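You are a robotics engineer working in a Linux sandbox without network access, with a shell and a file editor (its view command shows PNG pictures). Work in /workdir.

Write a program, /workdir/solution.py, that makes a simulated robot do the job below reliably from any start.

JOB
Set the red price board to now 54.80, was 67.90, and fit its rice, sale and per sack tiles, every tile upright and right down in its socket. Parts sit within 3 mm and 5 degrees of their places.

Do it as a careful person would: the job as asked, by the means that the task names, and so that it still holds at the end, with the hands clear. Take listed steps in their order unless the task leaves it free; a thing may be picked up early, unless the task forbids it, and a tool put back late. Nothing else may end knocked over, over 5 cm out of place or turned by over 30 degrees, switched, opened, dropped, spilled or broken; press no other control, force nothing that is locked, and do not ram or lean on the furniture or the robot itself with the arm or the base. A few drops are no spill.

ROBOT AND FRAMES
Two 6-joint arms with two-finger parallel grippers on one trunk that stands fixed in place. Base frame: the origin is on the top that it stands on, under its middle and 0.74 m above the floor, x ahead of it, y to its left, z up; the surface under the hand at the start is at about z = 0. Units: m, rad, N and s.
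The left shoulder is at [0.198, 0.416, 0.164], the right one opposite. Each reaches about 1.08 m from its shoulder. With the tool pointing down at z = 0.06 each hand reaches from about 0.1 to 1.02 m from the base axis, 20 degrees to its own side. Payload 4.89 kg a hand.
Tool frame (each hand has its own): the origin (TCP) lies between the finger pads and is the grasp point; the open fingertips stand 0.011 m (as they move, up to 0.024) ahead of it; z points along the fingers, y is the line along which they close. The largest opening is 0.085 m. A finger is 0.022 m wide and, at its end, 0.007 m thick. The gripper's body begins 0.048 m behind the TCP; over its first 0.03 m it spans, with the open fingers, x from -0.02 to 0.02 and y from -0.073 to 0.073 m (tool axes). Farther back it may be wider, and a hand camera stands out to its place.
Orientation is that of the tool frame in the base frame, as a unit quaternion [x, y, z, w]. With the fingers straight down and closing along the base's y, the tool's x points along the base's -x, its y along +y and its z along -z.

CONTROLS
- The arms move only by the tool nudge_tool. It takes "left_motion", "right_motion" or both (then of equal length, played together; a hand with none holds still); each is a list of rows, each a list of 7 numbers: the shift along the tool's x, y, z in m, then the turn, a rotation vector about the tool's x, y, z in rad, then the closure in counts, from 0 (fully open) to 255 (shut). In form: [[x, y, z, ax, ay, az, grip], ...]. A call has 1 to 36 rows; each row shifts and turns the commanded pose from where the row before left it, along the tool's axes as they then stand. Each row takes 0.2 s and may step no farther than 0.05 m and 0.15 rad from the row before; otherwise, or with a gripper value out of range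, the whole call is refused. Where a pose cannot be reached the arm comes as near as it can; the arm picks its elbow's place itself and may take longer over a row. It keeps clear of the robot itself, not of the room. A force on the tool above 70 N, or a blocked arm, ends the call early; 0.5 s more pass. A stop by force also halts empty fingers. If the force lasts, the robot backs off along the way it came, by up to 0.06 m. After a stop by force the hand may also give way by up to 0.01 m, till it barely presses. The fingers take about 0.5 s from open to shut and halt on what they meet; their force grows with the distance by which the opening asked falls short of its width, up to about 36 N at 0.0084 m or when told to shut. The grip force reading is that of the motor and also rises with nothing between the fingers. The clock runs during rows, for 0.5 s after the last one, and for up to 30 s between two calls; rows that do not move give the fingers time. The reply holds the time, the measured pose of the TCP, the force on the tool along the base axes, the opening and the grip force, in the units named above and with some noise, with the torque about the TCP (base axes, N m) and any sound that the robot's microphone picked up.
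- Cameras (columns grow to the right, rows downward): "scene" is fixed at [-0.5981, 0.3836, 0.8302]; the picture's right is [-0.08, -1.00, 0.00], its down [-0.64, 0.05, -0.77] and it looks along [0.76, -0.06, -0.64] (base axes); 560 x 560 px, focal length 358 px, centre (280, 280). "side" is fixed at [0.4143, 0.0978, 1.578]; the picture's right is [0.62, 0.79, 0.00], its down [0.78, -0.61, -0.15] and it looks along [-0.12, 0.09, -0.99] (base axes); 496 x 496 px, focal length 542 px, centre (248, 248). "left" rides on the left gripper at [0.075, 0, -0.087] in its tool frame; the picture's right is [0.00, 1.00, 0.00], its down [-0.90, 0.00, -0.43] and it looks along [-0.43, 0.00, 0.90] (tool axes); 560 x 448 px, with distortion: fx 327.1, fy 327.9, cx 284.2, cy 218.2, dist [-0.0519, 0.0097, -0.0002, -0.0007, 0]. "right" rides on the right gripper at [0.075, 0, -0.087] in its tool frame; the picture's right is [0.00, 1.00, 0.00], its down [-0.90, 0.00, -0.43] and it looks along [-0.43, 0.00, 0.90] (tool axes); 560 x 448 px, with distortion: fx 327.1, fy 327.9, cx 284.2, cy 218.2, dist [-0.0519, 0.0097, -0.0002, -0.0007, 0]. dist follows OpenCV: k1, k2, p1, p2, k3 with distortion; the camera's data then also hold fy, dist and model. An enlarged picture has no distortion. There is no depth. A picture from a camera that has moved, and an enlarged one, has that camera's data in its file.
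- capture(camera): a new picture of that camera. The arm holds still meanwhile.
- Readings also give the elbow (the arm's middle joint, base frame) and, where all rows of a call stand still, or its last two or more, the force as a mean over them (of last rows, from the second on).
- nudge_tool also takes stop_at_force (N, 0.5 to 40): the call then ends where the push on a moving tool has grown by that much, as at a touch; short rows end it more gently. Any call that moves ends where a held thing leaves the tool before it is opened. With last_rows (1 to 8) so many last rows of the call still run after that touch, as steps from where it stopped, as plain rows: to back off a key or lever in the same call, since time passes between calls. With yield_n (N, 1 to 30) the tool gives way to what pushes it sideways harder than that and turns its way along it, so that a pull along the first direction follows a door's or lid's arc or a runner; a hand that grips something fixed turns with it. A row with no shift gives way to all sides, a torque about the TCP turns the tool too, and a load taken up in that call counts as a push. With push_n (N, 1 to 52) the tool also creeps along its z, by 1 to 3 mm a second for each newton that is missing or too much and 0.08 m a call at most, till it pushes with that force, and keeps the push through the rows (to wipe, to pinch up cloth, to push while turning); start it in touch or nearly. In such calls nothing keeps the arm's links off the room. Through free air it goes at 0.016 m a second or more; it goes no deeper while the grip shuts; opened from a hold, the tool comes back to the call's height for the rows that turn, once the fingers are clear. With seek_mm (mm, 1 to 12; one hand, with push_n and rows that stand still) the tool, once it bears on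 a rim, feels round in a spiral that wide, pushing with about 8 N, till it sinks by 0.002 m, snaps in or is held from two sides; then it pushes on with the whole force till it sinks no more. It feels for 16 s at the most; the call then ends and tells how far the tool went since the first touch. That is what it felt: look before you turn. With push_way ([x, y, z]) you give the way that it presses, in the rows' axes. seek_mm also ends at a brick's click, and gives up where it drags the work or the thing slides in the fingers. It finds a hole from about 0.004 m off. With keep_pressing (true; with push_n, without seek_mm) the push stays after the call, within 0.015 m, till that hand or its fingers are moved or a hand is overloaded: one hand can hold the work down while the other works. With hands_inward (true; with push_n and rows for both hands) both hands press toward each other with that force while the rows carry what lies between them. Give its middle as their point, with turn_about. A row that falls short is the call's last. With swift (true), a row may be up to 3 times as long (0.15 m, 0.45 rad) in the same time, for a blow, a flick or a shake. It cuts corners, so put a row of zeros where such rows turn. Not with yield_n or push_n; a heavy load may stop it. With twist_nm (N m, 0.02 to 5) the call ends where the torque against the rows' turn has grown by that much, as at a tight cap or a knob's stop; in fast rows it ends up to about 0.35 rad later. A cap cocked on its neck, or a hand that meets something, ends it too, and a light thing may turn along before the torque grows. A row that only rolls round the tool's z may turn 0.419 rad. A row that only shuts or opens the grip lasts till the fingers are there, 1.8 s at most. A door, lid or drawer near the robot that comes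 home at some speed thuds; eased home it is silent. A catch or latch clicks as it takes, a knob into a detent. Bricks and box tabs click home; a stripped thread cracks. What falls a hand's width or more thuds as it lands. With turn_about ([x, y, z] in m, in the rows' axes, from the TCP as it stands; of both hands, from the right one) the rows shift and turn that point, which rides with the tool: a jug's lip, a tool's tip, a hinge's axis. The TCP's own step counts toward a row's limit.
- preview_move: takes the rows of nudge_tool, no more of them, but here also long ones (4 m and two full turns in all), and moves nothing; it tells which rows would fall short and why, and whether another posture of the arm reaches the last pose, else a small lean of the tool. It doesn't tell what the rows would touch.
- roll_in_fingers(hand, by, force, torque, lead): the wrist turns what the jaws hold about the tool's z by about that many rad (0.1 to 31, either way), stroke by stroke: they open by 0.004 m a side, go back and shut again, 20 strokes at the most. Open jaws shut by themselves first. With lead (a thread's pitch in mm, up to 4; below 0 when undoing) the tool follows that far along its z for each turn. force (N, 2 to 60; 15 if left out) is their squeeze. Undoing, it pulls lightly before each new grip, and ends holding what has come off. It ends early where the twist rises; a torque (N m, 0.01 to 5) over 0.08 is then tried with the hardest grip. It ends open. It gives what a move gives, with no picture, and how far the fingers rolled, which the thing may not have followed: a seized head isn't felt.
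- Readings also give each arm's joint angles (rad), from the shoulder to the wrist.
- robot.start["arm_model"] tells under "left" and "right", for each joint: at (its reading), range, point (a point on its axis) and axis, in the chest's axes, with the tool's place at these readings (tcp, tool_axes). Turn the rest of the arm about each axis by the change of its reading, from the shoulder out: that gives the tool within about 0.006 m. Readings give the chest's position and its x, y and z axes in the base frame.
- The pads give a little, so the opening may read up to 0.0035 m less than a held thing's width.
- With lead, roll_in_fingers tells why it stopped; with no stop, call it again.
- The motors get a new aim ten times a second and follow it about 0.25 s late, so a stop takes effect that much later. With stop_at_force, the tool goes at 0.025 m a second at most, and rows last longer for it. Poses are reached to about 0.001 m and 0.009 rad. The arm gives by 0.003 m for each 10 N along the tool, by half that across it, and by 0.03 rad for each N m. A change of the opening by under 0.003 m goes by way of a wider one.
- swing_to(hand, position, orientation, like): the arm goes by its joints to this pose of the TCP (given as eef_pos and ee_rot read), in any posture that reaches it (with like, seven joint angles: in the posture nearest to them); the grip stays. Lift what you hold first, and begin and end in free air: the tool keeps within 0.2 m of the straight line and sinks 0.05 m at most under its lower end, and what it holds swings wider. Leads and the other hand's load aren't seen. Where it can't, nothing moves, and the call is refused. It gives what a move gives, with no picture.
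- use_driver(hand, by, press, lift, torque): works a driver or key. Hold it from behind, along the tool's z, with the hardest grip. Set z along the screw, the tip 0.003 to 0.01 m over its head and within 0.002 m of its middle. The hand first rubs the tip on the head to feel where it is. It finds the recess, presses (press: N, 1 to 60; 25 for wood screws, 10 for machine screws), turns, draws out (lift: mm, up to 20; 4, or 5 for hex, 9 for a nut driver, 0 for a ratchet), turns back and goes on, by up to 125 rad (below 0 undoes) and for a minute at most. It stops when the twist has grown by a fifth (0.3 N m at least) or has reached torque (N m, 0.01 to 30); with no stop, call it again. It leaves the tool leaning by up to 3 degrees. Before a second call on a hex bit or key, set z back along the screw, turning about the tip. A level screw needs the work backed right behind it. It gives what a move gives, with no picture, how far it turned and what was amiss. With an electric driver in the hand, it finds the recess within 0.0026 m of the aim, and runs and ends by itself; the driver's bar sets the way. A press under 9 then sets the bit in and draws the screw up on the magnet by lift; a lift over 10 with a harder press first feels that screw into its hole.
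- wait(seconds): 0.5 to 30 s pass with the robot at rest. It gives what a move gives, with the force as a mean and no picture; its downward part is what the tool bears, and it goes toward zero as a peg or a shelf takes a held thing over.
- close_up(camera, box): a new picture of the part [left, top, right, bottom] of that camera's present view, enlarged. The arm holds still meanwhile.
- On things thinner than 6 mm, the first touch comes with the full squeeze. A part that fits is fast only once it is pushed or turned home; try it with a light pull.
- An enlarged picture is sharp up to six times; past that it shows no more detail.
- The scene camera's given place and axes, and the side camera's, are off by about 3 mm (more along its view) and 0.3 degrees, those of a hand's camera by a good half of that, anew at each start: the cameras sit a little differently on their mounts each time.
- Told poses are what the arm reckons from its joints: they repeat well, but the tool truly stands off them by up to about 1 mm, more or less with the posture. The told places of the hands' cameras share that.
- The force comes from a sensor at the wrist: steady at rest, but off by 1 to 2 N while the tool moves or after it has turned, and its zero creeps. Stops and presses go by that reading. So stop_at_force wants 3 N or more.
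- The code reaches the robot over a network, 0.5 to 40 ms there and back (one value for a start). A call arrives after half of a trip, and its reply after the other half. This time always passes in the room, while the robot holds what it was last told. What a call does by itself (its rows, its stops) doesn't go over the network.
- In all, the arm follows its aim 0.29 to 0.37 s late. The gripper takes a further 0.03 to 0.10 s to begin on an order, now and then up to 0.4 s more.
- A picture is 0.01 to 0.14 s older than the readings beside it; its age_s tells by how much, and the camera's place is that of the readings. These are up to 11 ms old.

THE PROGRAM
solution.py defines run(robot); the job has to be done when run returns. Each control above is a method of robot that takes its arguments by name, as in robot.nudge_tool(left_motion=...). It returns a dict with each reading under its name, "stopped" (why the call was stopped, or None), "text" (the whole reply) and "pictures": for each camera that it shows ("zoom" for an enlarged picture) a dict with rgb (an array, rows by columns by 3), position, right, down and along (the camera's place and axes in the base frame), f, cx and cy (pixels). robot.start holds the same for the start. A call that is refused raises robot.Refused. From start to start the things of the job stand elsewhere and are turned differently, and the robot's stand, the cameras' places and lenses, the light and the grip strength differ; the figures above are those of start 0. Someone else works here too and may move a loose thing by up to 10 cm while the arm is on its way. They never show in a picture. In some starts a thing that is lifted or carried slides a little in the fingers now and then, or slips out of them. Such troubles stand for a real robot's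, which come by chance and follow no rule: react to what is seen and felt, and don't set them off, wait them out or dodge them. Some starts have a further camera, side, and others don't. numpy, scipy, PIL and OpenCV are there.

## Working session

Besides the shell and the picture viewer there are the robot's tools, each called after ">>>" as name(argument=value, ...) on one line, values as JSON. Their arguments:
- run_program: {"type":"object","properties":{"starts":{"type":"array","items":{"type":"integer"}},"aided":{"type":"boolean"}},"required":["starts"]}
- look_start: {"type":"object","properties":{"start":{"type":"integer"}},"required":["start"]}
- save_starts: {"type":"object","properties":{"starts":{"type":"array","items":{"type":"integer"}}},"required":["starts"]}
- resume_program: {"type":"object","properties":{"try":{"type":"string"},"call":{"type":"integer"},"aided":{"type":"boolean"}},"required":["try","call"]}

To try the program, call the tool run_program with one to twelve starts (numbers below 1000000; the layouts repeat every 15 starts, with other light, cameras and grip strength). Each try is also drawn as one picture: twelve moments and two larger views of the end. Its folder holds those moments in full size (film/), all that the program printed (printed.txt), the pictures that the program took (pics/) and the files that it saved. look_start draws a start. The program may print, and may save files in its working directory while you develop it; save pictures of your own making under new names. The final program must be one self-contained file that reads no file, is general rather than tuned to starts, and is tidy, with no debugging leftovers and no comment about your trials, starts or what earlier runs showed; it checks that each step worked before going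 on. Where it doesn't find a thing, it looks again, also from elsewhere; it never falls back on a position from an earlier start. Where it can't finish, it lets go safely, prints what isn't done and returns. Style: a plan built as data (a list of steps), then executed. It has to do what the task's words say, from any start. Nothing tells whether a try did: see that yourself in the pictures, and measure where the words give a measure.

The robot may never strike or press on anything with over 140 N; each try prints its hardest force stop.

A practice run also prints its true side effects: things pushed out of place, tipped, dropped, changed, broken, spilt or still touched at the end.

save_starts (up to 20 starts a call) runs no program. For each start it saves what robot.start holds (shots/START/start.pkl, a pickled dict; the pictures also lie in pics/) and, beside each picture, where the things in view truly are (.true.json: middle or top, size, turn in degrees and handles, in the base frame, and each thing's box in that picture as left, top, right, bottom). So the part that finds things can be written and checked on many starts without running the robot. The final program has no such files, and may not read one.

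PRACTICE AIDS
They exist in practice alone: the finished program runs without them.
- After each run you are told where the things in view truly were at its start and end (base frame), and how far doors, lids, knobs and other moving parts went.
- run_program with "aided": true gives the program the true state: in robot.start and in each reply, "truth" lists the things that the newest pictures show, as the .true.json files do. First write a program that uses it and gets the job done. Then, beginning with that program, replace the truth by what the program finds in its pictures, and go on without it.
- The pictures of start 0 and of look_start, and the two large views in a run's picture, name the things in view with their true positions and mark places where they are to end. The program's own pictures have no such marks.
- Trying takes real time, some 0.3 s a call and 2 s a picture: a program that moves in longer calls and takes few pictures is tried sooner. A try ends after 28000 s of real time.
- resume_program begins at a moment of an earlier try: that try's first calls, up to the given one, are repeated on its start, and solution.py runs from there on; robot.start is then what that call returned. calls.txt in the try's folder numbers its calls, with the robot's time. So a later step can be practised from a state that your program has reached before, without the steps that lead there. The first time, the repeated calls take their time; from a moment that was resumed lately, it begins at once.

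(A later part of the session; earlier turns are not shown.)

```bash
cd /workdir && cat src/4_plan.py
```

```text
# ---------------------------------------------------------------------------------------------------
# The left arm's reach and the room it has
# ---------------------------------------------------------------------------------------------------

UP = np.array([0.0, 0.0, 1.0])
DOWNWARD = turn(x=np.pi)
CAMERA = shift(0.075, 0, -0.087) @ turn(y=-25.5 * DEG) @ turn(z=90 * DEG)
SHOULDER = np.array([0.06, 0.42, 0.164])
UPPER_ARM, FOREARM, WRIST_OFFSET, WRIST_LINK, HAND_LENGTH = 0.425, 0.392, 0.134, 0.1, 0.242
JOINTS_LOW = np.array([-2.92, -1.60, 0.25, -1.10, 0.30, -3.01])
JOINTS_HIGH = np.array([2.92, 1.90, 2.83, 4.70, 2.84, 3.01])
FULL_GAP = 85 * MM
FINGER_WIDTH, FINGER_THICKNESS = 22 * MM, 8 * MM
CLUTTER_HEIGHT = 30 * MM

# The right arm's resting place and side of the table, and capsules (end, end, radius) round the left
# arm's foot and base, the camera mast and the resting right arm.
RIGHT_REST = shift(0.42, -0.64, 0.35) @ turn(y=np.pi)
RIGHT_SIDE = -0.25
FIXTURES = (
    ((0.06, 0.42, 0.0), (0.06, 0.42, 0.016), 0.090), ((0.06, 0.42, 0.064), (0.06, 0.42, 0.176), 0.072),
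    ((0.0, 0.0, 0.0), (0.0, 0.0, 0.03), 0.052), ((0.04, 0.0, 0.06), (-0.07, 0.0, 0.12), 0.028),
    ((0.0, 0.0, 0.1), (-0.16, 0.0, 0.8), 0.018), ((0.17, -0.33, 0.16), (0.10, -0.26, 0.58), 0.07),
)
SELF_CLEARANCE = 18 * MM


def fingertip(gap):
    """How far the fingertips stand ahead of the tool's origin."""
    return np.interp(gap / MM, (0, 18, 35, 48, 58, 72, 85), (23.7, 24, 22.9, 20.9, 19.1, 15.5, 10.6)) * MM


def finger_points(gaps):
    """Points on both fingers in the tool's frame, for each gap."""
    points = lattice(np.linspace(-0.5, 0.5, 4) * FINGER_WIDTH, (0, FINGER_THICKNESS), (0, -8 * MM, -20 * MM))
    points = points + np.c_[0 * gaps, gaps / 2, fingertip(gaps)][:, None]
    return np.concatenate([points, points * [1, -1, 1]], axis=1)


def carried(poses, points):
    """Where points that ride with the tool are, for each of its poses."""
    return points @ poses[:, :3, :3].transpose(0, 2, 1) + poses[:, None, :3, 3]


def clearance(balls, radii, capsules):
    """For each row of balls, their least distance from some capsules."""
    return np.min([segment_distance(balls, begin, end) - radius - radii for begin, end, radius in capsules],
                  axis=(0, 2))


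class Postures:
    """The left arm at a number of tool poses: its angles, balls that cover it and the room to spare
    between it and the robot, which is below zero where it can't stand so."""

    def __init__(self, poses, gaps):
        gaps = np.broadcast_to(gaps, len(poses))
        across, along, origin = (poses[:, :3, column] for column in (0, 2, 3))
        hand = origin - HAND_LENGTH * along
        x, y, _ = (hand - SHOULDER).T
        offset = WRIST_OFFSET / np.maximum(np.hypot(x, y), WRIST_OFFSET)
        heading = np.arctan2(y, x) + np.arcsin(offset)
        ahead = np.c_[np.cos(heading), np.sin(heading), 0 * heading]
        side = np.cross(ahead, UP)
        link = np.cross(side, along)
        link /= norm(link, axis=1, keepdims=True) + 1e-9
        wrist = hand - WRIST_LINK * link - WRIST_OFFSET * side
        out, up = dot(wrist - SHOULDER, ahead), wrist[:, 2] - SHOULDER[2]
        bend = np.arccos(np.clip(
            (out ** 2 + up ** 2 - UPPER_ARM ** 2 - FOREARM ** 2) / (2 * UPPER_ARM * FOREARM), -1, 1))
        lean = np.arctan2(out, up) - np.arctan2(FOREARM * np.sin(bend), UPPER_ARM + FOREARM * np.cos(bend))
        elbow = SHOULDER + UPPER_ARM * (np.sin(lean)[:, None] * ahead + np.cos(lean)[:, None] * UP)
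        pitch = lean + bend + np.arctan2(link[:, 2], dot(link, ahead))
        self.angles = np.c_[wrapped(-heading), lean, bend, wrapped(pitch - 1.8) + 1.8,
                            np.arccos(np.clip(dot(along, side), -1, 1)),
                            np.arctan2(dot(across, np.cross(along, link)), -dot(across, link))]

        def tool(x, y, z):
            return origin + x * across + np.reshape(y, (-1, 1)) * poses[:, :3, 1] + z * along

        parts = (
            (wrist - 0.021 * side, hand - WRIST_LINK * link, 0.042, 6),
            (hand - WRIST_LINK * link, hand + 0.01 * link, 0.042, 5),
            (tool(0, 0, -0.261), tool(0, 0, -0.19), 0.040, 4),
            (tool(0, 0, -0.17), tool(0, 0, -0.10), 0.045, 4),
            (tool(0, -0.048, -0.08), tool(0, 0.048, -0.08), 0.021, 5),
            (tool(0, 0.052, -0.07), tool(0, gaps / 2 + 0.016, -0.025), 0.015, 4),
            (tool(0, -0.052, -0.07), tool(0, -gaps / 2 - 0.016, -0.025), 0.015, 4),
            (tool(-0.045, 0, -0.12), tool(0.081, 0, -0.1), 0.017, 2),
            (elbow, wrist, 0.054, 12),
        )
        self.balls = np.concatenate([np.linspace(a, b, count, axis=1) for a, b, _, count in parts], axis=1)
        self.radii = np.concatenate([[radius] * count for _, _, radius, count in parts])
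        self.fingers = carried(poses, finger_points(gaps))
        in_range = (offset < 0.9) & np.all((self.angles > JOINTS_LOW) & (self.angles < JOINTS_HIGH), axis=1)
        side, elbow, beyond_forearm = side[:, None], elbow[:, None], slice(-parts[-1][3])
        upper_arm = ((SHOULDER + 0.038 * side, SHOULDER + 0.156 * side, 0.067),
                     (SHOULDER + 0.138 * side, elbow + 0.138 * side, 0.056),
                     (elbow + 0.027 * side, elbow + 0.157 * side, 0.065))
        self.spare = np.where(in_range, np.min([
            clearance(self.balls, self.radii, FIXTURES) - SELF_CLEARANCE,
            clearance(self.balls[:, beyond_forearm], self.radii[beyond_forearm], upper_arm) - SELF_CLEARANCE,
            clearance(self.fingers[:, ::3], 0, FIXTURES[1:] + upper_arm) - SELF_CLEARANCE,
            clearance(self.fingers, 0, FIXTURES[:1])], axis=0), -1)


def tile_points(kind):
    """Points on the edges of a tile, in its frame."""
    rim = outline(kind.size, kind.is_round, spacing=15 * MM)[0]
    return np.vstack([rim, rim - THICKNESS * UP])


def tile_distance(points, kind, pose):
    local = place(shift(z=THICKNESS / 2) @ inv(pose), points)
    if kind.is_round:
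        local = np.stack([norm(local[..., :2], axis=-1), 0 * local[..., 1], local[..., 2]], axis=-1)
    return box_distance(local, (*kind.size, THICKNESS))


class Room:
    """What has been seen: the board, the tiles, the bare table and its far edge, where a wall stands."""
    PLANE, SHAPE, CELL = shift(0.35, 0.4), (320, 220), 5 * MM

    def __init__(self):
        self.board = None
        self.tiles, self.lost_at = {}, {}
        self.cells = place(self.PLANE, cell_points(*np.indices(self.SHAPE), self.SHAPE, self.CELL))
        self.bare = np.zeros(self.SHAPE, bool)
        self.far_edge = 0.6

    def note_table(self, view):
        self.bare |= ndimage.binary_opening(
            colour_names(view.flattened(self.PLANE, self.SHAPE, self.CELL)) == "table", iterations=2)
        self.far_edge = np.max(self.cells[0, self.bare.sum(axis=0) > 30, 0] - 15 * MM, initial=self.far_edge)

    def note(self, tile, pose):
        """Take in where a tile is, in place of whatever was believed to lie there."""
        self.tiles = {other: old for other, old in self.tiles.items() if norm((old - pose)[:3, 3]) > 12 * MM}
        self.tiles[tile] = pose

    def lose(self, tile, pose):
        self.tiles.pop(tile, None)
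        self.lost_at[tile] = pose[:3, 3] * [1, 1, 0]

    def distance(self, points):
        """How far each point is from the board and from the tiles."""
        distance = np.full(points.shape[:-1], np.inf)
        low = points[..., 2] < 0.22
        if low.any() and self.board is not None:
            near = points[low]
            distance[low] = np.min(
                [box_distance(place(shift(z=0.05) @ inv(self.board), near), (*BOARD_SIZE, 0.1))]
                + [tile_distance(near, tile.kind, pose) for tile, pose in self.tiles.items()], axis=0)
        return distance

    def allows(self, poses, gaps, margin, load=None, floor=2 * MM):
        """For each tool pose: can the arm stand there, with fingers and load a margin clear of things?"""
        poses = np.reshape(poses, (-1, 4, 4))
        arm, margin = Postures(poses, gaps), np.broadcast_to(margin, len(poses))
        x, y, z = arm.balls.transpose(2, 0, 1)
        inside = (x + arm.radii < self.far_edge) & (y - arm.radii > RIGHT_SIDE) & (z - arm.radii > 10 * MM)
        fine = (arm.spare > np.minimum(margin, 3 * MM + margin / 3)) & inside.all(axis=1)
        points = arm.fingers
        if load is not None:
            points = np.concatenate([points, carried(poses, load)], axis=1)
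            fine &= clearance(points, 0, FIXTURES) > 0
        fine &= np.all((points[..., 2] > floor) & (points[..., 0] < self.far_edge), axis=1)
        body = self.distance(arm.balls[fine]) - arm.radii - 2 * MM
        fine[fine] = np.hstack([self.distance(points[fine]), body]).min(axis=1) > margin[fine]
        return fine

    def free_spots(self, kind, near):
        """Places on the bare table with room for a tile and the fingers, the nearest first."""
        needed = norm(kind.size) / 2 + 20 * MM
        spots = self.cells[::6, ::6][ndimage.distance_transform_edt(self.bare)[::6, ::6] * self.CELL > needed]
        spots = spots[self.distance(spots + THICKNESS * UP) > needed]
        return spots[np.argsort(norm(spots - near, axis=1))]


# ---------------------------------------------------------------------------------------------------
# Choosing routes, looks and grips
# ---------------------------------------------------------------------------------------------------

SEATING_LEANS = (20, 10, 28, 35, 0, 42, 48, 54, 60)
CARRYING_LEANS = (0, 15, -15, 30, -30, 40, 46, 54, -42)
RELEASE_SLACK = 5 * MM
HOVER = 34 * MM


def sweep(start, goal, extra_turns, ring):
    """Poses from start to goal round the arm's foot, spinning about the vertical, by way of a ring."""
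    ends = np.array([start[:3, 3], goal[:3, 3]]) - SHOULDER
    time = np.linspace(0, 1, 33)
    bulge = np.minimum(1, 4 * np.minimum(time, 1 - time)) if ring else 0
    progress = np.clip(1.5 * time - 0.25, 0, 1) if ring else time
    radius, azimuth, height = (np.interp(progress, (0, 1), pair) for pair in (
        norm(ends[:, :2], axis=1), np.arctan2(ends[:, 1], ends[:, 0]), ends[:, 2]))
    radius += bulge * (ring - radius)
    change = goal @ inv(start)
    spin = np.arctan2(change[1, 0] - change[0, 1], change[0, 0] + change[1, 1])
    spin -= np.copysign(2 * np.pi, spin) * extra_turns
    tilt = step_between(start, turn(z=-spin) @ goal)[3:]
    path = np.array([turn(z=share * spin) @ start @ turn(*share * tilt) for share in progress])
    path[:, :3, 3] = SHOULDER + np.c_[radius * np.cos(azimuth), radius * np.sin(azimuth), height]
    return path


def clear_steps(room, path, gap, load, ends):
    """A path in short steps, and which of them are clear; the margin is narrow only near the ends."""
    steps = resampled(path, 12 * MM, 4 * DEG)[1:]
    away = np.min([norm(steps[:, :3, 3] - end[:3, 3], axis=1) for end in ends], axis=0)
    return steps, room.allows(steps, gap, np.minimum(3 * MM + 0.2 * away, 18 * MM), load, CLUTTER_HEIGHT)


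def direct_routes(room, start, goal, gap, load):
    """Paths between two poses that stay low but clear of everything."""
    def is_clear(path):
        return clear_steps(room, path, gap, load, (start, goal))[1].all()

    if is_near(start, goal, 30 * MM, 20 * DEG) and is_clear([start, goal]):
        yield [start, goal]
    for ring, lowest, extra_turns in product((0, 0.33, 0.43), (0, 0.15), (0, 1, -1)):
        path = sweep(start, goal, extra_turns, ring)
        if np.abs(np.diff(Postures(path, gap).angles, axis=0)).max() > 2:
            continue
        lifts, blocked = np.full(len(path), lowest, float), np.ones(len(path), bool)
        while blocked.any() and lifts.max() < lowest + 0.2:
            trial = [shift(z=lift) @ pose for lift, pose in zip(lifts[blocked], path[blocked])]
            blocked[blocked] = ~room.allows(trial, gap, 25 * MM, load, floor=CLUTTER_HEIGHT + 15 * MM)
            lifts[blocked] += 15 * MM
        lifts = np.max(lifts - 0.8 * norm(path[:, None, :3, 3] - path[:, :3, 3], axis=-1), axis=1)
        path = [start, *(shift(z=lift) @ pose for lift, pose in zip(lifts, path)), goal]
        if not blocked.any() and is_clear(path):
            yield path


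def searched_routes(room, start, goal, gap, load):
    """Paths found by growing two trees, one from each end, towards random poses until they meet."""
    def joints(pose):
        return Postures(pose[None], gap).angles[0]

    def grow(tree, target):
        wanted = joints(target)
        branch = min(tree, key=lambda node: norm(node[0] - wanted))[1]
        steps, fine = clear_steps(room, [branch[-1], target], gap, load, (start, goal))
        reached = len(steps) if fine.all() else fine.argmin() - 1
        if reached > 0:
            branch = [*branch, steps[reached - 1]]
            tree.append((joints(branch[-1]), branch))
        return branch

    def shortened(path):
        for last in range(len(path) - 1, 0, -1):
            if last == 1 or clear_steps(room, [path[0], path[last]], gap, load, (start, goal))[1].all():
                return [path[0], *shortened(path[last:])]
        return path

    random = np.random.default_rng(0)
    trees = [[(joints(end), [end])] for end in (start, goal)]
    for first in islice(cycle((0, 1)), 400):
        attitude = turn(*random.normal(0, (0.2, 0.2, 0))) @ turn(z=random.normal(0, 1.5)) @ (start, goal)[first]
        target = frame(attitude[:3, :3], random.uniform((-0.1, -0.1, 0.1), (0.6, 1.0, 0.25)))
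        one = grow(trees[first], target)
        other = grow(trees[1 - first], one[-1])
        if is_near(one[-1], other[-1], MM, DEG):
            path = one + other[-2::-1]
            yield shortened(path[::-1] if first else path)


def routes(room, start, goal, gap, load=None):
    yield from islice(direct_routes(room, start, goal, gap, load), 2)
    yield from islice(searched_routes(room, start, goal, gap, load), 2)


def viewpoints(room, point, distance, side, slant):
    """Tool poses from which the camera looks at a point, first those from this side and at this slant."""
    bearing = 18 * DEG
    eye = turn(y=bearing) @ shift(*-CAMERA[:3, 3])
    choices = np.array(list(product((0, 15, -15), range(-150, 181, 30)))) * DEG
    choices = choices[np.argsort(np.abs(choices) @ [2.9, 1], kind="stable")]
    poses = np.array([shift(*point) @ turn(z=side + yaw) @ turn(y=slant + tilt) @ shift(z=distance)
                      @ DOWNWARD @ eye for tilt, yaw in choices])
    return poses[room.allows(poses, FULL_GAP, 25 * MM)]


@dataclass(frozen=True, eq=False)
class Grip:
    """The tool's pose in a tile's frame, its lean (degrees), the width held and the gap to come with."""
    hold: np.ndarray
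    lean: float
    width: float
    opening: float


@lru_cache(maxsize=None)
def grips(kind, leans, bite):
    """Ways to take a tile by its sides with the fingers' lowest corner `bite` below its face."""
    found = []
    angles = range(0, 360, 15 if kind.is_round else 90)
    offsets = (0,) if kind.is_round else (0, -0.2, 0.2, -0.35, 0.35)
    for offset, slack, lean, angle in product(offsets, (10 * MM, 6 * MM), leans, angles):
        width, length = kind.size if angle % 180 else kind.size[::-1]
        if width + slack < FULL_GAP:
            slant = np.sin(lean * DEG) * FINGER_WIDTH / 2
            tips = turn(z=angle * DEG) @ DOWNWARD @ shift(slant + offset * length, 0, bite - abs(slant))
            found.append(Grip(tips @ turn(y=lean * DEG) @ shift(z=-fingertip(width)), lean, width, width + slack))
    return found


def way_out(tool):
    """From a grip: the pose just above the tile, and the one farther back from which it is looked at."""
    above = shift(z=24 * MM) @ tool
    return above, shift(z=8 * MM) @ above @ shift(z=-35 * MM)


def usable(room, pose, candidates):
    """Those grips with which a tile can be taken up from a pose or laid down at it."""
    if not candidates:
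        return []
    tools = pose @ np.array([grip.hold for grip in candidates])
    gaps = np.array([grip.opening for grip in candidates])
    fine = room.allows(tools, gaps, 1 * MM)
    for poses, margin in zip(way_out(tools), (2 * MM, 6 * MM)):
        fine[fine] = room.allows(poses[fine], gaps[fine], margin)
    return list(compress(candidates, fine))


def beside_socket(tile, board):
    """Where a tile is held so that the camera sees it together with its socket."""
    return seat_of(tile, board) @ shift(0, tile.kind.size[1] + 22 * MM, HOVER)


def seating_grips(room, tile):
    """The grips with which a tile can be put in and let go, if possible even when it sits askew."""
    candidates = grips(tile.kind, (0, 10, -10, 20) if tile.kind == LONG else SEATING_LEANS, 8 * MM)
    holds, widths = np.array([one.hold for one in candidates]), np.array([one.width for one in candidates])
    seat = seat_of(tile, room.board)
    fine = room.allows(seat @ holds, widths + RELEASE_SLACK, 1 * MM)
    for pose in (seat @ shift(z=HOVER), beside_socket(tile, room.board)):
        fine[fine] = room.allows(pose @ holds[fine], widths[fine], 6 * MM)
    safe = fine.copy()
    for skew in np.vstack([np.eye(3), -np.eye(3)]) * 4 * DEG:
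        safe[safe] = Postures(seat @ turn(*skew) @ holds[safe], widths[safe]).spare > 3 * MM
    found = list(compress(candidates, safe if safe.any() else fine))
    steepest = max(35, min((grip.lean for grip in found), default=0) + 7)
    return [grip for grip in found if grip.lean <= steepest]


def carrying_grips(kind):
    return [grip for bite in (12, 8, 6) for grip in grips(kind, CARRYING_LEANS, bite * MM)]


def stopovers(room, kind, near, arriving, leaving):
    """Poses on the table that suit one of the arriving grips and one of the leaving grips."""
    for spot in islice(room.free_spots(kind, near), 40):
        poses = [shift(*spot[:2], THICKNESS) @ turn(z=yaw * DEG) for yaw in range(0, 360, 20)]
        onward = np.array([bool(usable(room, pose, leaving)) for pose in poses])
        for pose in compress(poses, onward & np.roll(onward, 1) & np.roll(onward, -1)):
            for grip in usable(room, pose, arriving)[:1]:
                yield grip, pose
```

```bash
cd /workdir && cat src/5_act.py src/6_job.py; cat dev/wrap.py dev/ed.py dev/build.sh dev/log.sh
```

```text
# ---------------------------------------------------------------------------------------------------
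# Moving the left hand
# ---------------------------------------------------------------------------------------------------

ROWS_PER_CALL = 36


class Setback(Exception):
    """Something didn't go as planned."""


class NoRoute(Setback):
    """No clear way leads to a pose; nothing has moved."""


def measured_pose(reply, side):
    return frame(Rotation.from_quat(reply[side + "_ee_rot"]).as_matrix(), reply[side + "_eef_pos"])


def rows_along(path, gap):
    closure = float(np.clip(255 * (1 - gap / FULL_GAP), 0, 255))
    return [[*step_between(here, there).tolist(), closure] for here, there in zip(path, path[1:])]


class Hand:
    """The left hand, its camera and the tile that it holds."""

    def __init__(self, robot, room):
        self.robot, self.room = robot, room
        self.aim = self.pose = measured_pose(robot.start, "left")
        self.gap = self.asked_gap = robot.start["left_finger_gap"]
        self.mount, self.balance = np.eye(4), np.ones(3)
        self.finder = View(robot.start["pictures"]["left"], self.mount, self.balance)
        self.tile = self.grip = self.hold = None

    def follow(self, path, **options):
        """Run along a path that begins at the present aim; returns why it was stopped, or None."""
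        for first in range(0, len(path) - 1, ROWS_PER_CALL):
            part = path[first:first + ROWS_PER_CALL + 1]
            reply = self.robot.nudge_tool(left_motion=rows_along(part, self.asked_gap), **options)
            self.pose, self.gap = measured_pose(reply, "left"), reply["left_finger_gap"]
            # The arm settles within half a millimetre of its aim; a stop moves the aim to the arm.
            here, lag = self.pose[:3, 3], Rotation.from_matrix(part[-1][:3, :3] @ self.pose[:3, :3].T)
            self.aim = turn(*np.clip(lag.as_rotvec(), -0.005, 0.005)) @ self.pose
            self.aim[:3, 3] = np.clip(part[-1][:3, 3], here - 0.6 * MM, here + 0.6 * MM)
            if self.tile and self.gap < self.grip.width - 6 * MM:
                tile, self.tile = self.tile, None
                self.room.lose(tile, self.pose)
                raise Setback(f"the {tile} slipped out of the fingers")
            if reply["stopped"]:
                return reply["stopped"]
        return None

    def move(self, *poses, step=45 * MM):
        """Go through free air by way of some poses."""
        stopped = self.follow([*resampled([self.aim, *poses], step, 0.13, eased=True), poses[-1]])
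        if stopped or not is_near(self.pose, poses[-1], 8 * MM, 3 * DEG):
            raise Setback(stopped or "the arm fell short")
        if not is_near(self.aim, poses[-1], 0.6 * MM, 0.4 * DEG):
            self.follow([self.aim, poses[-1], poses[-1]])

    def preview(self, *poses):
        path = resampled([self.aim, *poses], 45 * MM, 0.13)
        path = path[np.linspace(0, len(path) - 1, min(len(path), ROWS_PER_CALL + 1)).astype(int)]
        return self.robot.preview_move(left_motion=rows_along(path, self.asked_gap))["text"]

    def can_follow(self, *poses):
        return "fall short" not in self.preview(*poses)

    def travel(self, goals, gap=None):
        """Go to the first of the goals that a clear route leads to."""
        self.asked_gap = gap or self.asked_gap
        load = place(inv(self.hold), tile_points(self.tile.kind)) if self.tile else None
        for goal in goals:
            for path in routes(self.room, self.aim, goal, gap or self.gap, load):
                if self.can_follow(*path[1:]):
                    return self.move(*path[1:])
                DEBUG("preview refused")
        raise NoRoute("there is no clear route")

    def lower(self, goal, step, force):
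        """Creep to a pose; returns whether something was touched on the way."""
        return bool(self.follow(resampled([self.aim, goal], step, 0.02), stop_at_force=force))

    def height_over(self, pose):
        """How far the held tile is above a pose."""
        return step_between(pose, self.pose @ inv(self.hold))[2]

    def seek(self, way):
        """Push the held tile this way (base axes), feeling round until it sinks in."""
        self.follow([self.aim] * 6, push_n=10, seek_mm=4, push_way=(way @ self.aim[:3, :3]).tolist())

    def back_off(self):
        """Rise out from among the things, if the hand is down there."""
        if not self.room.allows(self.aim, self.gap, 12 * MM, floor=CLUTTER_HEIGHT + 10 * MM)[0]:
            self.follow(resampled([self.aim, *way_out(self.aim)], 15 * MM, 0.1))

    def set_gap(self, gap):
        self.asked_gap = gap
        self.follow([self.aim] * 4)

    def let_go(self, *way_out):
        self.tile = None
        self.set_gap(self.grip.width + RELEASE_SLACK)
        self.move(*way_out, step=15 * MM)

    def picture(self, points=None):
        """The camera's whole view, or an enlarged picture of the part of it round some points."""
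        if points is None:
            return View(self.robot.capture(camera="left")["pictures"]["left"], self.mount, self.balance)
        self.finder.pose = self.pose @ CAMERA
        pixels = self.finder.project(points)
        size = np.array(self.finder.rgb.shape[1::-1])
        low = np.clip(pixels.min(axis=0), 0, size - 100)
        reply = self.robot.close_up(camera="left", box=np.r_[low, np.clip(pixels.max(axis=0), low + 100, size)].tolist())
        return View(reply["pictures"]["zoom"], self.mount, self.balance)

    def face(self, point, distance, side, slant):
        """Bring the camera to look at a point from about this distance, side and slant."""
        self.travel((pose for scale in (1, 1.3, 1.7) for pose in
                     viewpoints(self.room, point, scale * distance, side, slant)[:3]), FULL_GAP)


# ---------------------------------------------------------------------------------------------------
# The steps of the job
# ---------------------------------------------------------------------------------------------------

# Where the camera looks, and from which side and at which slant.
SURVEY_POINTS = ((0.13, 0.76, 0), (0.45, 0.78, 0), (0.42, 0.44, 0), (0.45, 0.12, 0), (0.14, 0.16, 0))
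SURVEY_VIEWS = np.array([(180, 0), (240, 15), (120, 15)]) * DEG
BOARD_VIEWS = np.array([(270, 28), (180, 0), (110, 28)]) * DEG

# How far a tile may be off the pose that is expected: lying flat, and lying anyhow.
DOUBT_FLAT = np.array([5 * MM, 5 * MM, 0.02 * MM, 0.02 * DEG, 0.02 * DEG, 10 * DEG])
DOUBT_FREE = np.array([5 * MM, 5 * MM, 5 * MM, 10 * DEG, 10 * DEG, 10 * DEG])


def surroundings(pose, radius):
    return place(pose, outline((2 * radius, 2 * radius), is_round=True, spacing=radius / 3)[0])


class Job:
    def __init__(self, robot):
        self.robot, self.room = robot, Room()
        self.hand = Hand(robot, self.room)
        self.survey_views = cycle(SURVEY_VIEWS)
        self.seated = set()
        self.failed_grips = []
        self.board_is_known = False

    def rest_right_arm(self):
        here = measured_pose(self.robot.wait(seconds=0.5), "right")
        path = resampled([here, RIGHT_REST], 45 * MM, 0.13, eased=True)[:ROWS_PER_CALL + 1]
        reply = self.robot.nudge_tool(right_motion=rows_along(path, FULL_GAP))
        if not is_near(measured_pose(reply, "right"), RIGHT_REST, 20 * MM, 10 * DEG):
            raise Setback("the right arm didn't get to its resting place")

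    def survey(self):
        hand, room, views = self.hand, self.room, []
        side, slant = next(self.survey_views)
        for point in SURVEY_POINTS:
            hand.face(point, 0.38, side, slant)
            views.append(hand.picture())
        gains = colour_balance(views)
        hand.balance = hand.balance * gains
        for view in views:
            view.rgb *= gains
            room.note_table(view)
        rough = spot_board(views)
        if rough is None:
            raise Setback("the board is not in sight")
        self.note_board(rough)
        views += self.measure_board()
        for view in views:
            view.pose = view.told @ hand.mount
        self.note_tiles(views, wanted=SOCKETS)
        DEBUG("survey", room.far_edge, len(room.tiles))

    def empty_sockets(self):
        return [tile for tile in SOCKETS if tile not in self.seated]

    def note_board(self, board):
        self.room.board = board
        for tile in self.seated:
            self.room.note(tile, seat_of(tile, board))

    def note_tiles(self, views, wanted):
        """Take in the tiles that are clearly read, and also faint readings of the wanted ones."""
        sightings = [one for view in views for one in tiles_in(view, self.room.board)]
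        for one in sorted(sightings, key=lambda one: one.match):
            if one.tile not in self.seated and (one.match > SURE_MATCH or one.tile in wanted):
                self.room.note(one.tile, one.pose)
        self.note_board(self.room.board)

    def measure_board(self):
        """Look at the board from several sides, which also tells how the camera sits on the hand."""
        views = []
        for side, slant in BOARD_VIEWS:
            self.hand.face(self.room.board[:3, 3], 0.33, side, slant)
            views.append(self.hand.picture(place(self.room.board, outline(BOARD_SIZE + 30 * MM)[0])))
        board, mount, quality = fit_board_and_mount(views, self.room.board, self.empty_sockets())
        DEBUG("board", board, step_between(np.eye(4), mount) / MM, quality)
        self.board_is_known = quality > 0.4
        if not self.board_is_known:
            raise Setback("the board isn't where it was thought to be")
        self.hand.mount = mount
        self.note_board(board)
        return views

    def find(self, tile):
        """A tile's pose. If that isn't known, look where the tile was lost and then everywhere."""
        room = self.room
        points = (room.lost_at.get(tile, room.board[:3, 3]), room.board[:3, 3], *SURVEY_POINTS)
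        for (side, slant), point in product(SURVEY_VIEWS, points):
            if tile in room.tiles:
                break
            with suppress(NoRoute):
                self.hand.face(point, 0.36, side, slant)
                self.note_tiles([self.hand.picture()], wanted=[tile])
                DEBUG("search", tile, room.tiles.get(tile))
        if tile not in room.tiles:
            raise Setback(f"the {tile} is not in sight")
        return room.tiles[tile]

    def examine(self, tile):
        """Measure a tile closely from where the hand is."""
        room, expected = self.room, self.room.tiles[tile]
        room.lose(tile, expected)
        view = self.hand.picture(surroundings(expected, max(tile.kind.size) / 2 + 50 * MM))
        self.note_tiles([view], wanted=[tile])
        pose = measure_tile(view, tile, room.tiles.pop(tile, expected), DOUBT_FREE)
        if pose is None:
            raise Setback(f"the {tile} is no longer where it was")
        flat = shift(*pose[:2, 3], THICKNESS) @ turn(z=yaw_of(pose))
        if is_near(pose, flat, 4 * MM, 10 * DEG):
            pose = fit_tile(view, tile, flat, DOUBT_FLAT).pose
        DEBUG("examine", tile, expected, pose)
        room.note(tile, pose)
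        return pose

    def choose_grip(self, tile, pose):
        """A grip for a tile, and the pose to lay it down at if it can't be seated with that grip."""
        failed = [grip for grip, at in self.failed_grips if is_near(at, pose, 5 * MM, 10 * DEG)]

        def untried(candidates):
            return sorted(usable(self.room, pose, candidates), key=failed.count)

        seating = seating_grips(self.room, tile)
        for grip in untried(seating):
            if grip not in failed and len(failed) < 3:
                return grip, None
        carrying = untried(carrying_grips(tile.kind))[:12]
        for grip, stopover in stopovers(self.room, tile.kind, pose[:3, 3], carrying, seating[:8]):
            return grip, stopover
        self.room.lose(tile, pose)
        raise Setback(f"there is no way to grip the {tile}")

    def pick(self, tile, grip):
        hand, expected = self.hand, self.room.tiles[tile]
        self.failed_grips.append((grip, expected))
        hand.travel([way_out(expected @ grip.hold)[1]], grip.opening)
        pose = self.examine(tile)
        tool = pose @ grip.hold
        above, back = way_out(tool)
        if not is_near(expected, pose, 12 * MM, 15 * DEG):
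            raise Setback(f"the {tile} lies otherwise than it did")
        if not (usable(self.room, pose, [grip]) and hand.can_follow(back, above, tool)):
            raise Setback(f"there is no room for this grip on the {tile}")
        hand.move(above, step=25 * MM)
        if hand.lower(tool, 3 * MM, 6):
            raise Setback(f"the fingers met something beside the {tile}")
        hand.set_gap(grip.width - 12 * MM)
        self.room.lose(tile, pose)
        if not -4.5 * MM < hand.gap - grip.width < 2 * MM:
            DEBUG("gap", (hand.gap - grip.width) / MM)
            hand.set_gap(grip.opening)
            hand.move(above, back)
            raise Setback(f"the fingers didn't close on the {tile}")
        self.failed_grips.clear()
        hand.tile, hand.grip, hand.hold = tile, grip, grip.hold
        hand.move(above, back, step=20 * MM)

    def lay_down(self, pose):
        hand, tile = self.hand, self.hand.tile
        tool = pose @ hand.grip.hold
        above, back = way_out(tool)
        hand.travel([back])
        hand.move(above, step=25 * MM)
        hand.lower(shift(z=-4 * MM) @ tool, 2 * MM, 5)
        DEBUG("laid", pose, hand.pose @ inv(hand.grip.hold))
        self.room.note(tile, pose)
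        hand.let_go(above, back)

    def free_hand(self):
        """Get the hand empty and into the open, whatever it was doing."""
        hand = self.hand
        hand.back_off()
        if hand.tile:
            for leaving in (seating_grips(self.room, hand.tile)[:8], [hand.grip]):
                places = stopovers(self.room, hand.tile.kind, hand.pose[:3, 3], [hand.grip], leaving)
                for _, pose in islice(places, 8):
                    with suppress(NoRoute):
                        return self.lay_down(pose)
            raise Setback(f"there is no place to lay the {hand.tile} down")

    def measure_in_hand(self, view):
        """Take the tile's pose in the fingers from a picture. Flat sides lie flush on the pads."""
        hand, tile = self.hand, self.hand.tile
        play = 1 + 6 * np.abs(hand.hold[:3, 1]) + 10 * UP * tile.kind.is_round
        pose = measure_tile(view, tile, hand.pose @ inv(hand.hold), np.r_[DOUBT_FREE[:3], play * DEG])
        if pose is None:
            raise Setback(f"the {tile} can't be made out in the fingers")
        DEBUG("inhand", tile, hand.pose @ inv(hand.hold), pose)
        hand.hold = inv(pose) @ hand.pose

    def sight_socket(self):
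        """Hold the tile beside its socket and measure both in one picture."""
        hand, room, tile = self.hand, self.room, self.hand.tile
        beside = beside_socket(tile, room.board)
        hand.travel([beside @ hand.grip.hold])
        rim = outline(np.add(tile.kind.size, 30 * MM))[0]
        view = hand.picture(np.vstack([place(beside, rim), place(seat_of(tile, room.board), rim)]))
        board, share = fit_socket(view, room.board, self.empty_sockets(), tile)
        DEBUG("socket", seat_of(tile, room.board), seat_of(tile, board), share)
        if share < 0.25:
            self.board_is_known = False
            raise Setback(f"the socket of the {tile} can't be made out")
        self.note_board(board)
        self.measure_in_hand(view)

    def insert(self):
        hand, tile = self.hand, self.hand.tile
        for _ in range(3):
            self.sight_socket()
            seat = seat_of(tile, self.room.board)
            high, low, home, beyond = (seat @ shift(z=z) @ hand.hold for z in (HOVER, 18 * MM, 0, -5 * MM))
            if not hand.can_follow(high, home):
                raise Setback(f"the socket is out of reach as the {tile} is held")
            hand.move(high, low, step=20 * MM)
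            hand.lower(beyond, 1.2 * MM, 9)
            DEBUG("lowered", seat, hand.pose @ inv(hand.hold))
            if hand.height_over(seat) > 1.5 * MM:
                hand.seek(-seat[:3, 2])
                DEBUG("sought", seat, hand.pose @ inv(hand.hold))
            if hand.height_over(seat) < 3.5 * MM:
                self.room.note(tile, seat)
                return hand.let_go(high)
            hand.move(high, step=20 * MM)
        raise Setback(f"the {tile} doesn't go down into its socket")

    def check_release(self, tile):
        """See that a tile has stayed in its socket: the right way up, level and right down."""
        seat = seat_of(tile, self.room.board)
        view = self.hand.picture(surroundings(seat, max(tile.kind.size) / 2 + 20 * MM))
        pose = measure_tile(view, tile, seat, DOUBT_FREE)
        DEBUG("released", seat, pose)
        if pose is None or not is_near(seat, pose, 2.7 * MM, 5 * DEG):
            self.room.lose(tile, seat)
            raise Setback(f"the {tile} doesn't sit right down in its socket")
        self.seated.add(tile)

    def fit(self, tile):
        if tile in self.seated:
            return
        self.free_hand()
        if not self.board_is_known:
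            self.survey()
        for _ in range(4):
            grip, stopover = self.choose_grip(tile, self.find(tile))
            DEBUG("grip", tile, grip, stopover is not None)
            self.pick(tile, grip)
            if stopover is None:
                self.insert()
                self.check_release(tile)
                return
            self.lay_down(stopover)
        raise Setback(f"no grip on the {tile} suits its socket")

    def inspect(self):
        """Read the whole board from several sides; a tile that isn't in its place counts as not seated."""
        self.free_hand()
        views = self.measure_board()
        sightings = [one for view in views for one in tiles_in(view, self.room.board)]
        for tile in SOCKETS:
            seat = seat_of(tile, self.room.board)
            DEBUG("inspect", tile, seat, *(one.pose for one in sightings if one.tile == tile))
            if sum(one.tile == tile and is_near(seat, one.pose, 3 * MM, 5 * DEG) for one in sightings) < 2:
                self.seated.discard(tile)
                self.room.lose(tile, seat)
        if self.empty_sockets():
            raise Setback("not in place: " + ", ".join(map(str, self.empty_sockets())))

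    def withdraw(self):
        """Leave the hand empty and well above the table."""
        self.free_hand()
        self.hand.face(SURVEY_POINTS[1], 0.38, *SURVEY_VIEWS[0])


# ---------------------------------------------------------------------------------------------------
# The plan
# ---------------------------------------------------------------------------------------------------

@dataclass(frozen=True)
class Step:
    """A step of the plan. Where an essential one fails, the steps after it aren't begun."""
    aim: str
    action: Callable
    arguments: tuple = ()
    tries: int = 3
    essential: bool = False


PLAN = [
    Step("rest the right arm", Job.rest_right_arm, essential=True),
    Step("find the board and the tiles", Job.survey, essential=True),
    *(Step(f"fit the {tile}", Job.fit, (tile,), tries=8) for tile in SOCKETS),
    Step("see that the board reads right", Job.inspect, tries=1),
    Step("take the hand away", Job.withdraw),
]
ROUNDS = 1


def succeeds(job, step):
    for _ in range(step.tries):
        try:
            step.action(job, *step.arguments)
            return True
        except (Setback, job.robot.Refused) as trouble:
            print(f"Trying to {step.aim}: {trouble}")
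    return False


def carry_out(job, plan):
    """Run through a plan; returns the steps that are not done."""
    undone = []
    for number, step in enumerate(plan):
        if not succeeds(job, step):
            if step.essential:
                return undone + plan[number:]
            undone.append(step)
    return undone


def run(robot):
    job = Job(robot)
    for _ in range(ROUNDS):
        undone = carry_out(job, PLAN)
        if not undone:
            print(f"The board reads now {PRICE_NOW}, was {PRICE_WAS}, and all its tiles are in.")
            return
    for step in undone:
        print(f"Not done: {step.aim}")


# ---- development wrapper ----
import builtins as _b, pickle as _p, traceback as _tb
np.set_printoptions(linewidth=200,suppress=True,precision=1)
_log=open('log.txt','w');_st={'n':0,'t':0};_out=[];_calls=[]
def DEBUG(*a):
    ref=None;o=[]
    for x in a:
        if isinstance(x,np.ndarray) and x.shape==(4,4):
            if ref is None: ref=x;o.append(f"@{(x[:3,3]*1e3).round(1)}/{np.degrees(np.arctan2(x[1,0],x[0,0])):.0f}/{np.degrees(np.arccos(min(1,x[2,2]))):.0f}")
            else: o.append(str(step_between(ref,x)*np.repeat([1e3,1/DEG],3)))
        elif isinstance(x,Grip):
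            R=x.hold[:3,:3];o.append(f"G({np.degrees(np.arctan2(R[0,1],-R[1,1]))%360:.0f},{np.degrees(np.arctan2(R[2,0],-R[2,2])):.0f},{(x.opening-x.width)*500:.0f})")
        elif isinstance(x,(float,np.floating)): o.append(f"{x:.2f}")
        else: o.append(str(x))
    _b.print(f"[{_st['n']} {_st['t']:.0f}s]",*o,file=_log,flush=True)
def print(*a): DEBUG('>>>',*a);_out.append(f"[{_st['n']}] "+' '.join(map(str,a))[:170])
class _Spy:
    def __init__(s,r): s._r=r;s.start=r.start;s.Refused=r.Refused
    def __getattr__(s,n):
        def call(**k):
            r=getattr(s._r,n)(**k);_st['n']+=1;_st['t']=r.get('time',_st['t'])
            _calls.append((n,k,{a:b for a,b in r.items() if a!='pictures'}))
            extra=[l for l in r['text'].split('\n') if 'sound' in l.lower() or 'heard' in l.lower()]
            if r.get('stopped') or extra: DEBUG('   ~',n,r.get('stopped'),r.get('left_contact_force'),extra)
            elif n=='nudge_tool' and norm(r['left_contact_force'])>5: DEBUG('   ~force',r['left_contact_force'])
            return r
        return call
_run=run
def run(robot):
    try: _run(_Spy(robot))
    finally:
        _p.dump(_calls,open('calls.pkl','wb'));_b.print('\n'.join(_out)[-1500:])
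def sub(f,a,b):
    s=open(f).read();assert s.count(a)==1,(f,a,s.count(a));open(f,'w').write(s.replace(a,b))
def cut(f,a,b,new):
    s=open(f).read();i=s.index(a);j=s.index(b,i) if b else len(s);open(f,'w').write(s[:i]+new+s[j:])
D,G,V,P,A,J=('src/'+n+'.py' for n in ('1_data','2_geom','3_vision','4_plan','5_act','6_job'))
#!/bin/bash
cd /workdir; cat src/*.py dev/wrap.py > solution.py
python - <<'E'
import ast,builtins,symtable
src=open('solution.py').read();top=symtable.symtable(src,'s','exec');defined={s.get_name() for s in top.get_symbols() if s.is_assigned() or s.is_imported()}|set(dir(builtins));used=set()
def walk(t):
    for s in t.get_symbols():
        if s.is_referenced() and (s.is_global() or t is top): used.add(s.get_name())
    for c in t.get_children(): walk(c)
walk(top);print('undefined',used-defined,'unused',{n for n in defined-used-set(dir(builtins))})
E
#!/bin/bash
for d in "$@"; do echo "== $d"; grep -v -e "~force" -e "   fit" -e "changed by as much" -e "it sank and bears" /workdir/runs/$d/log.txt | sed -e "s/ tile//; s/  */ /g; s/\[ /[/g; s/-0\. /0 /g; s/0\. /0 /g" | cut -c1-200; done
```

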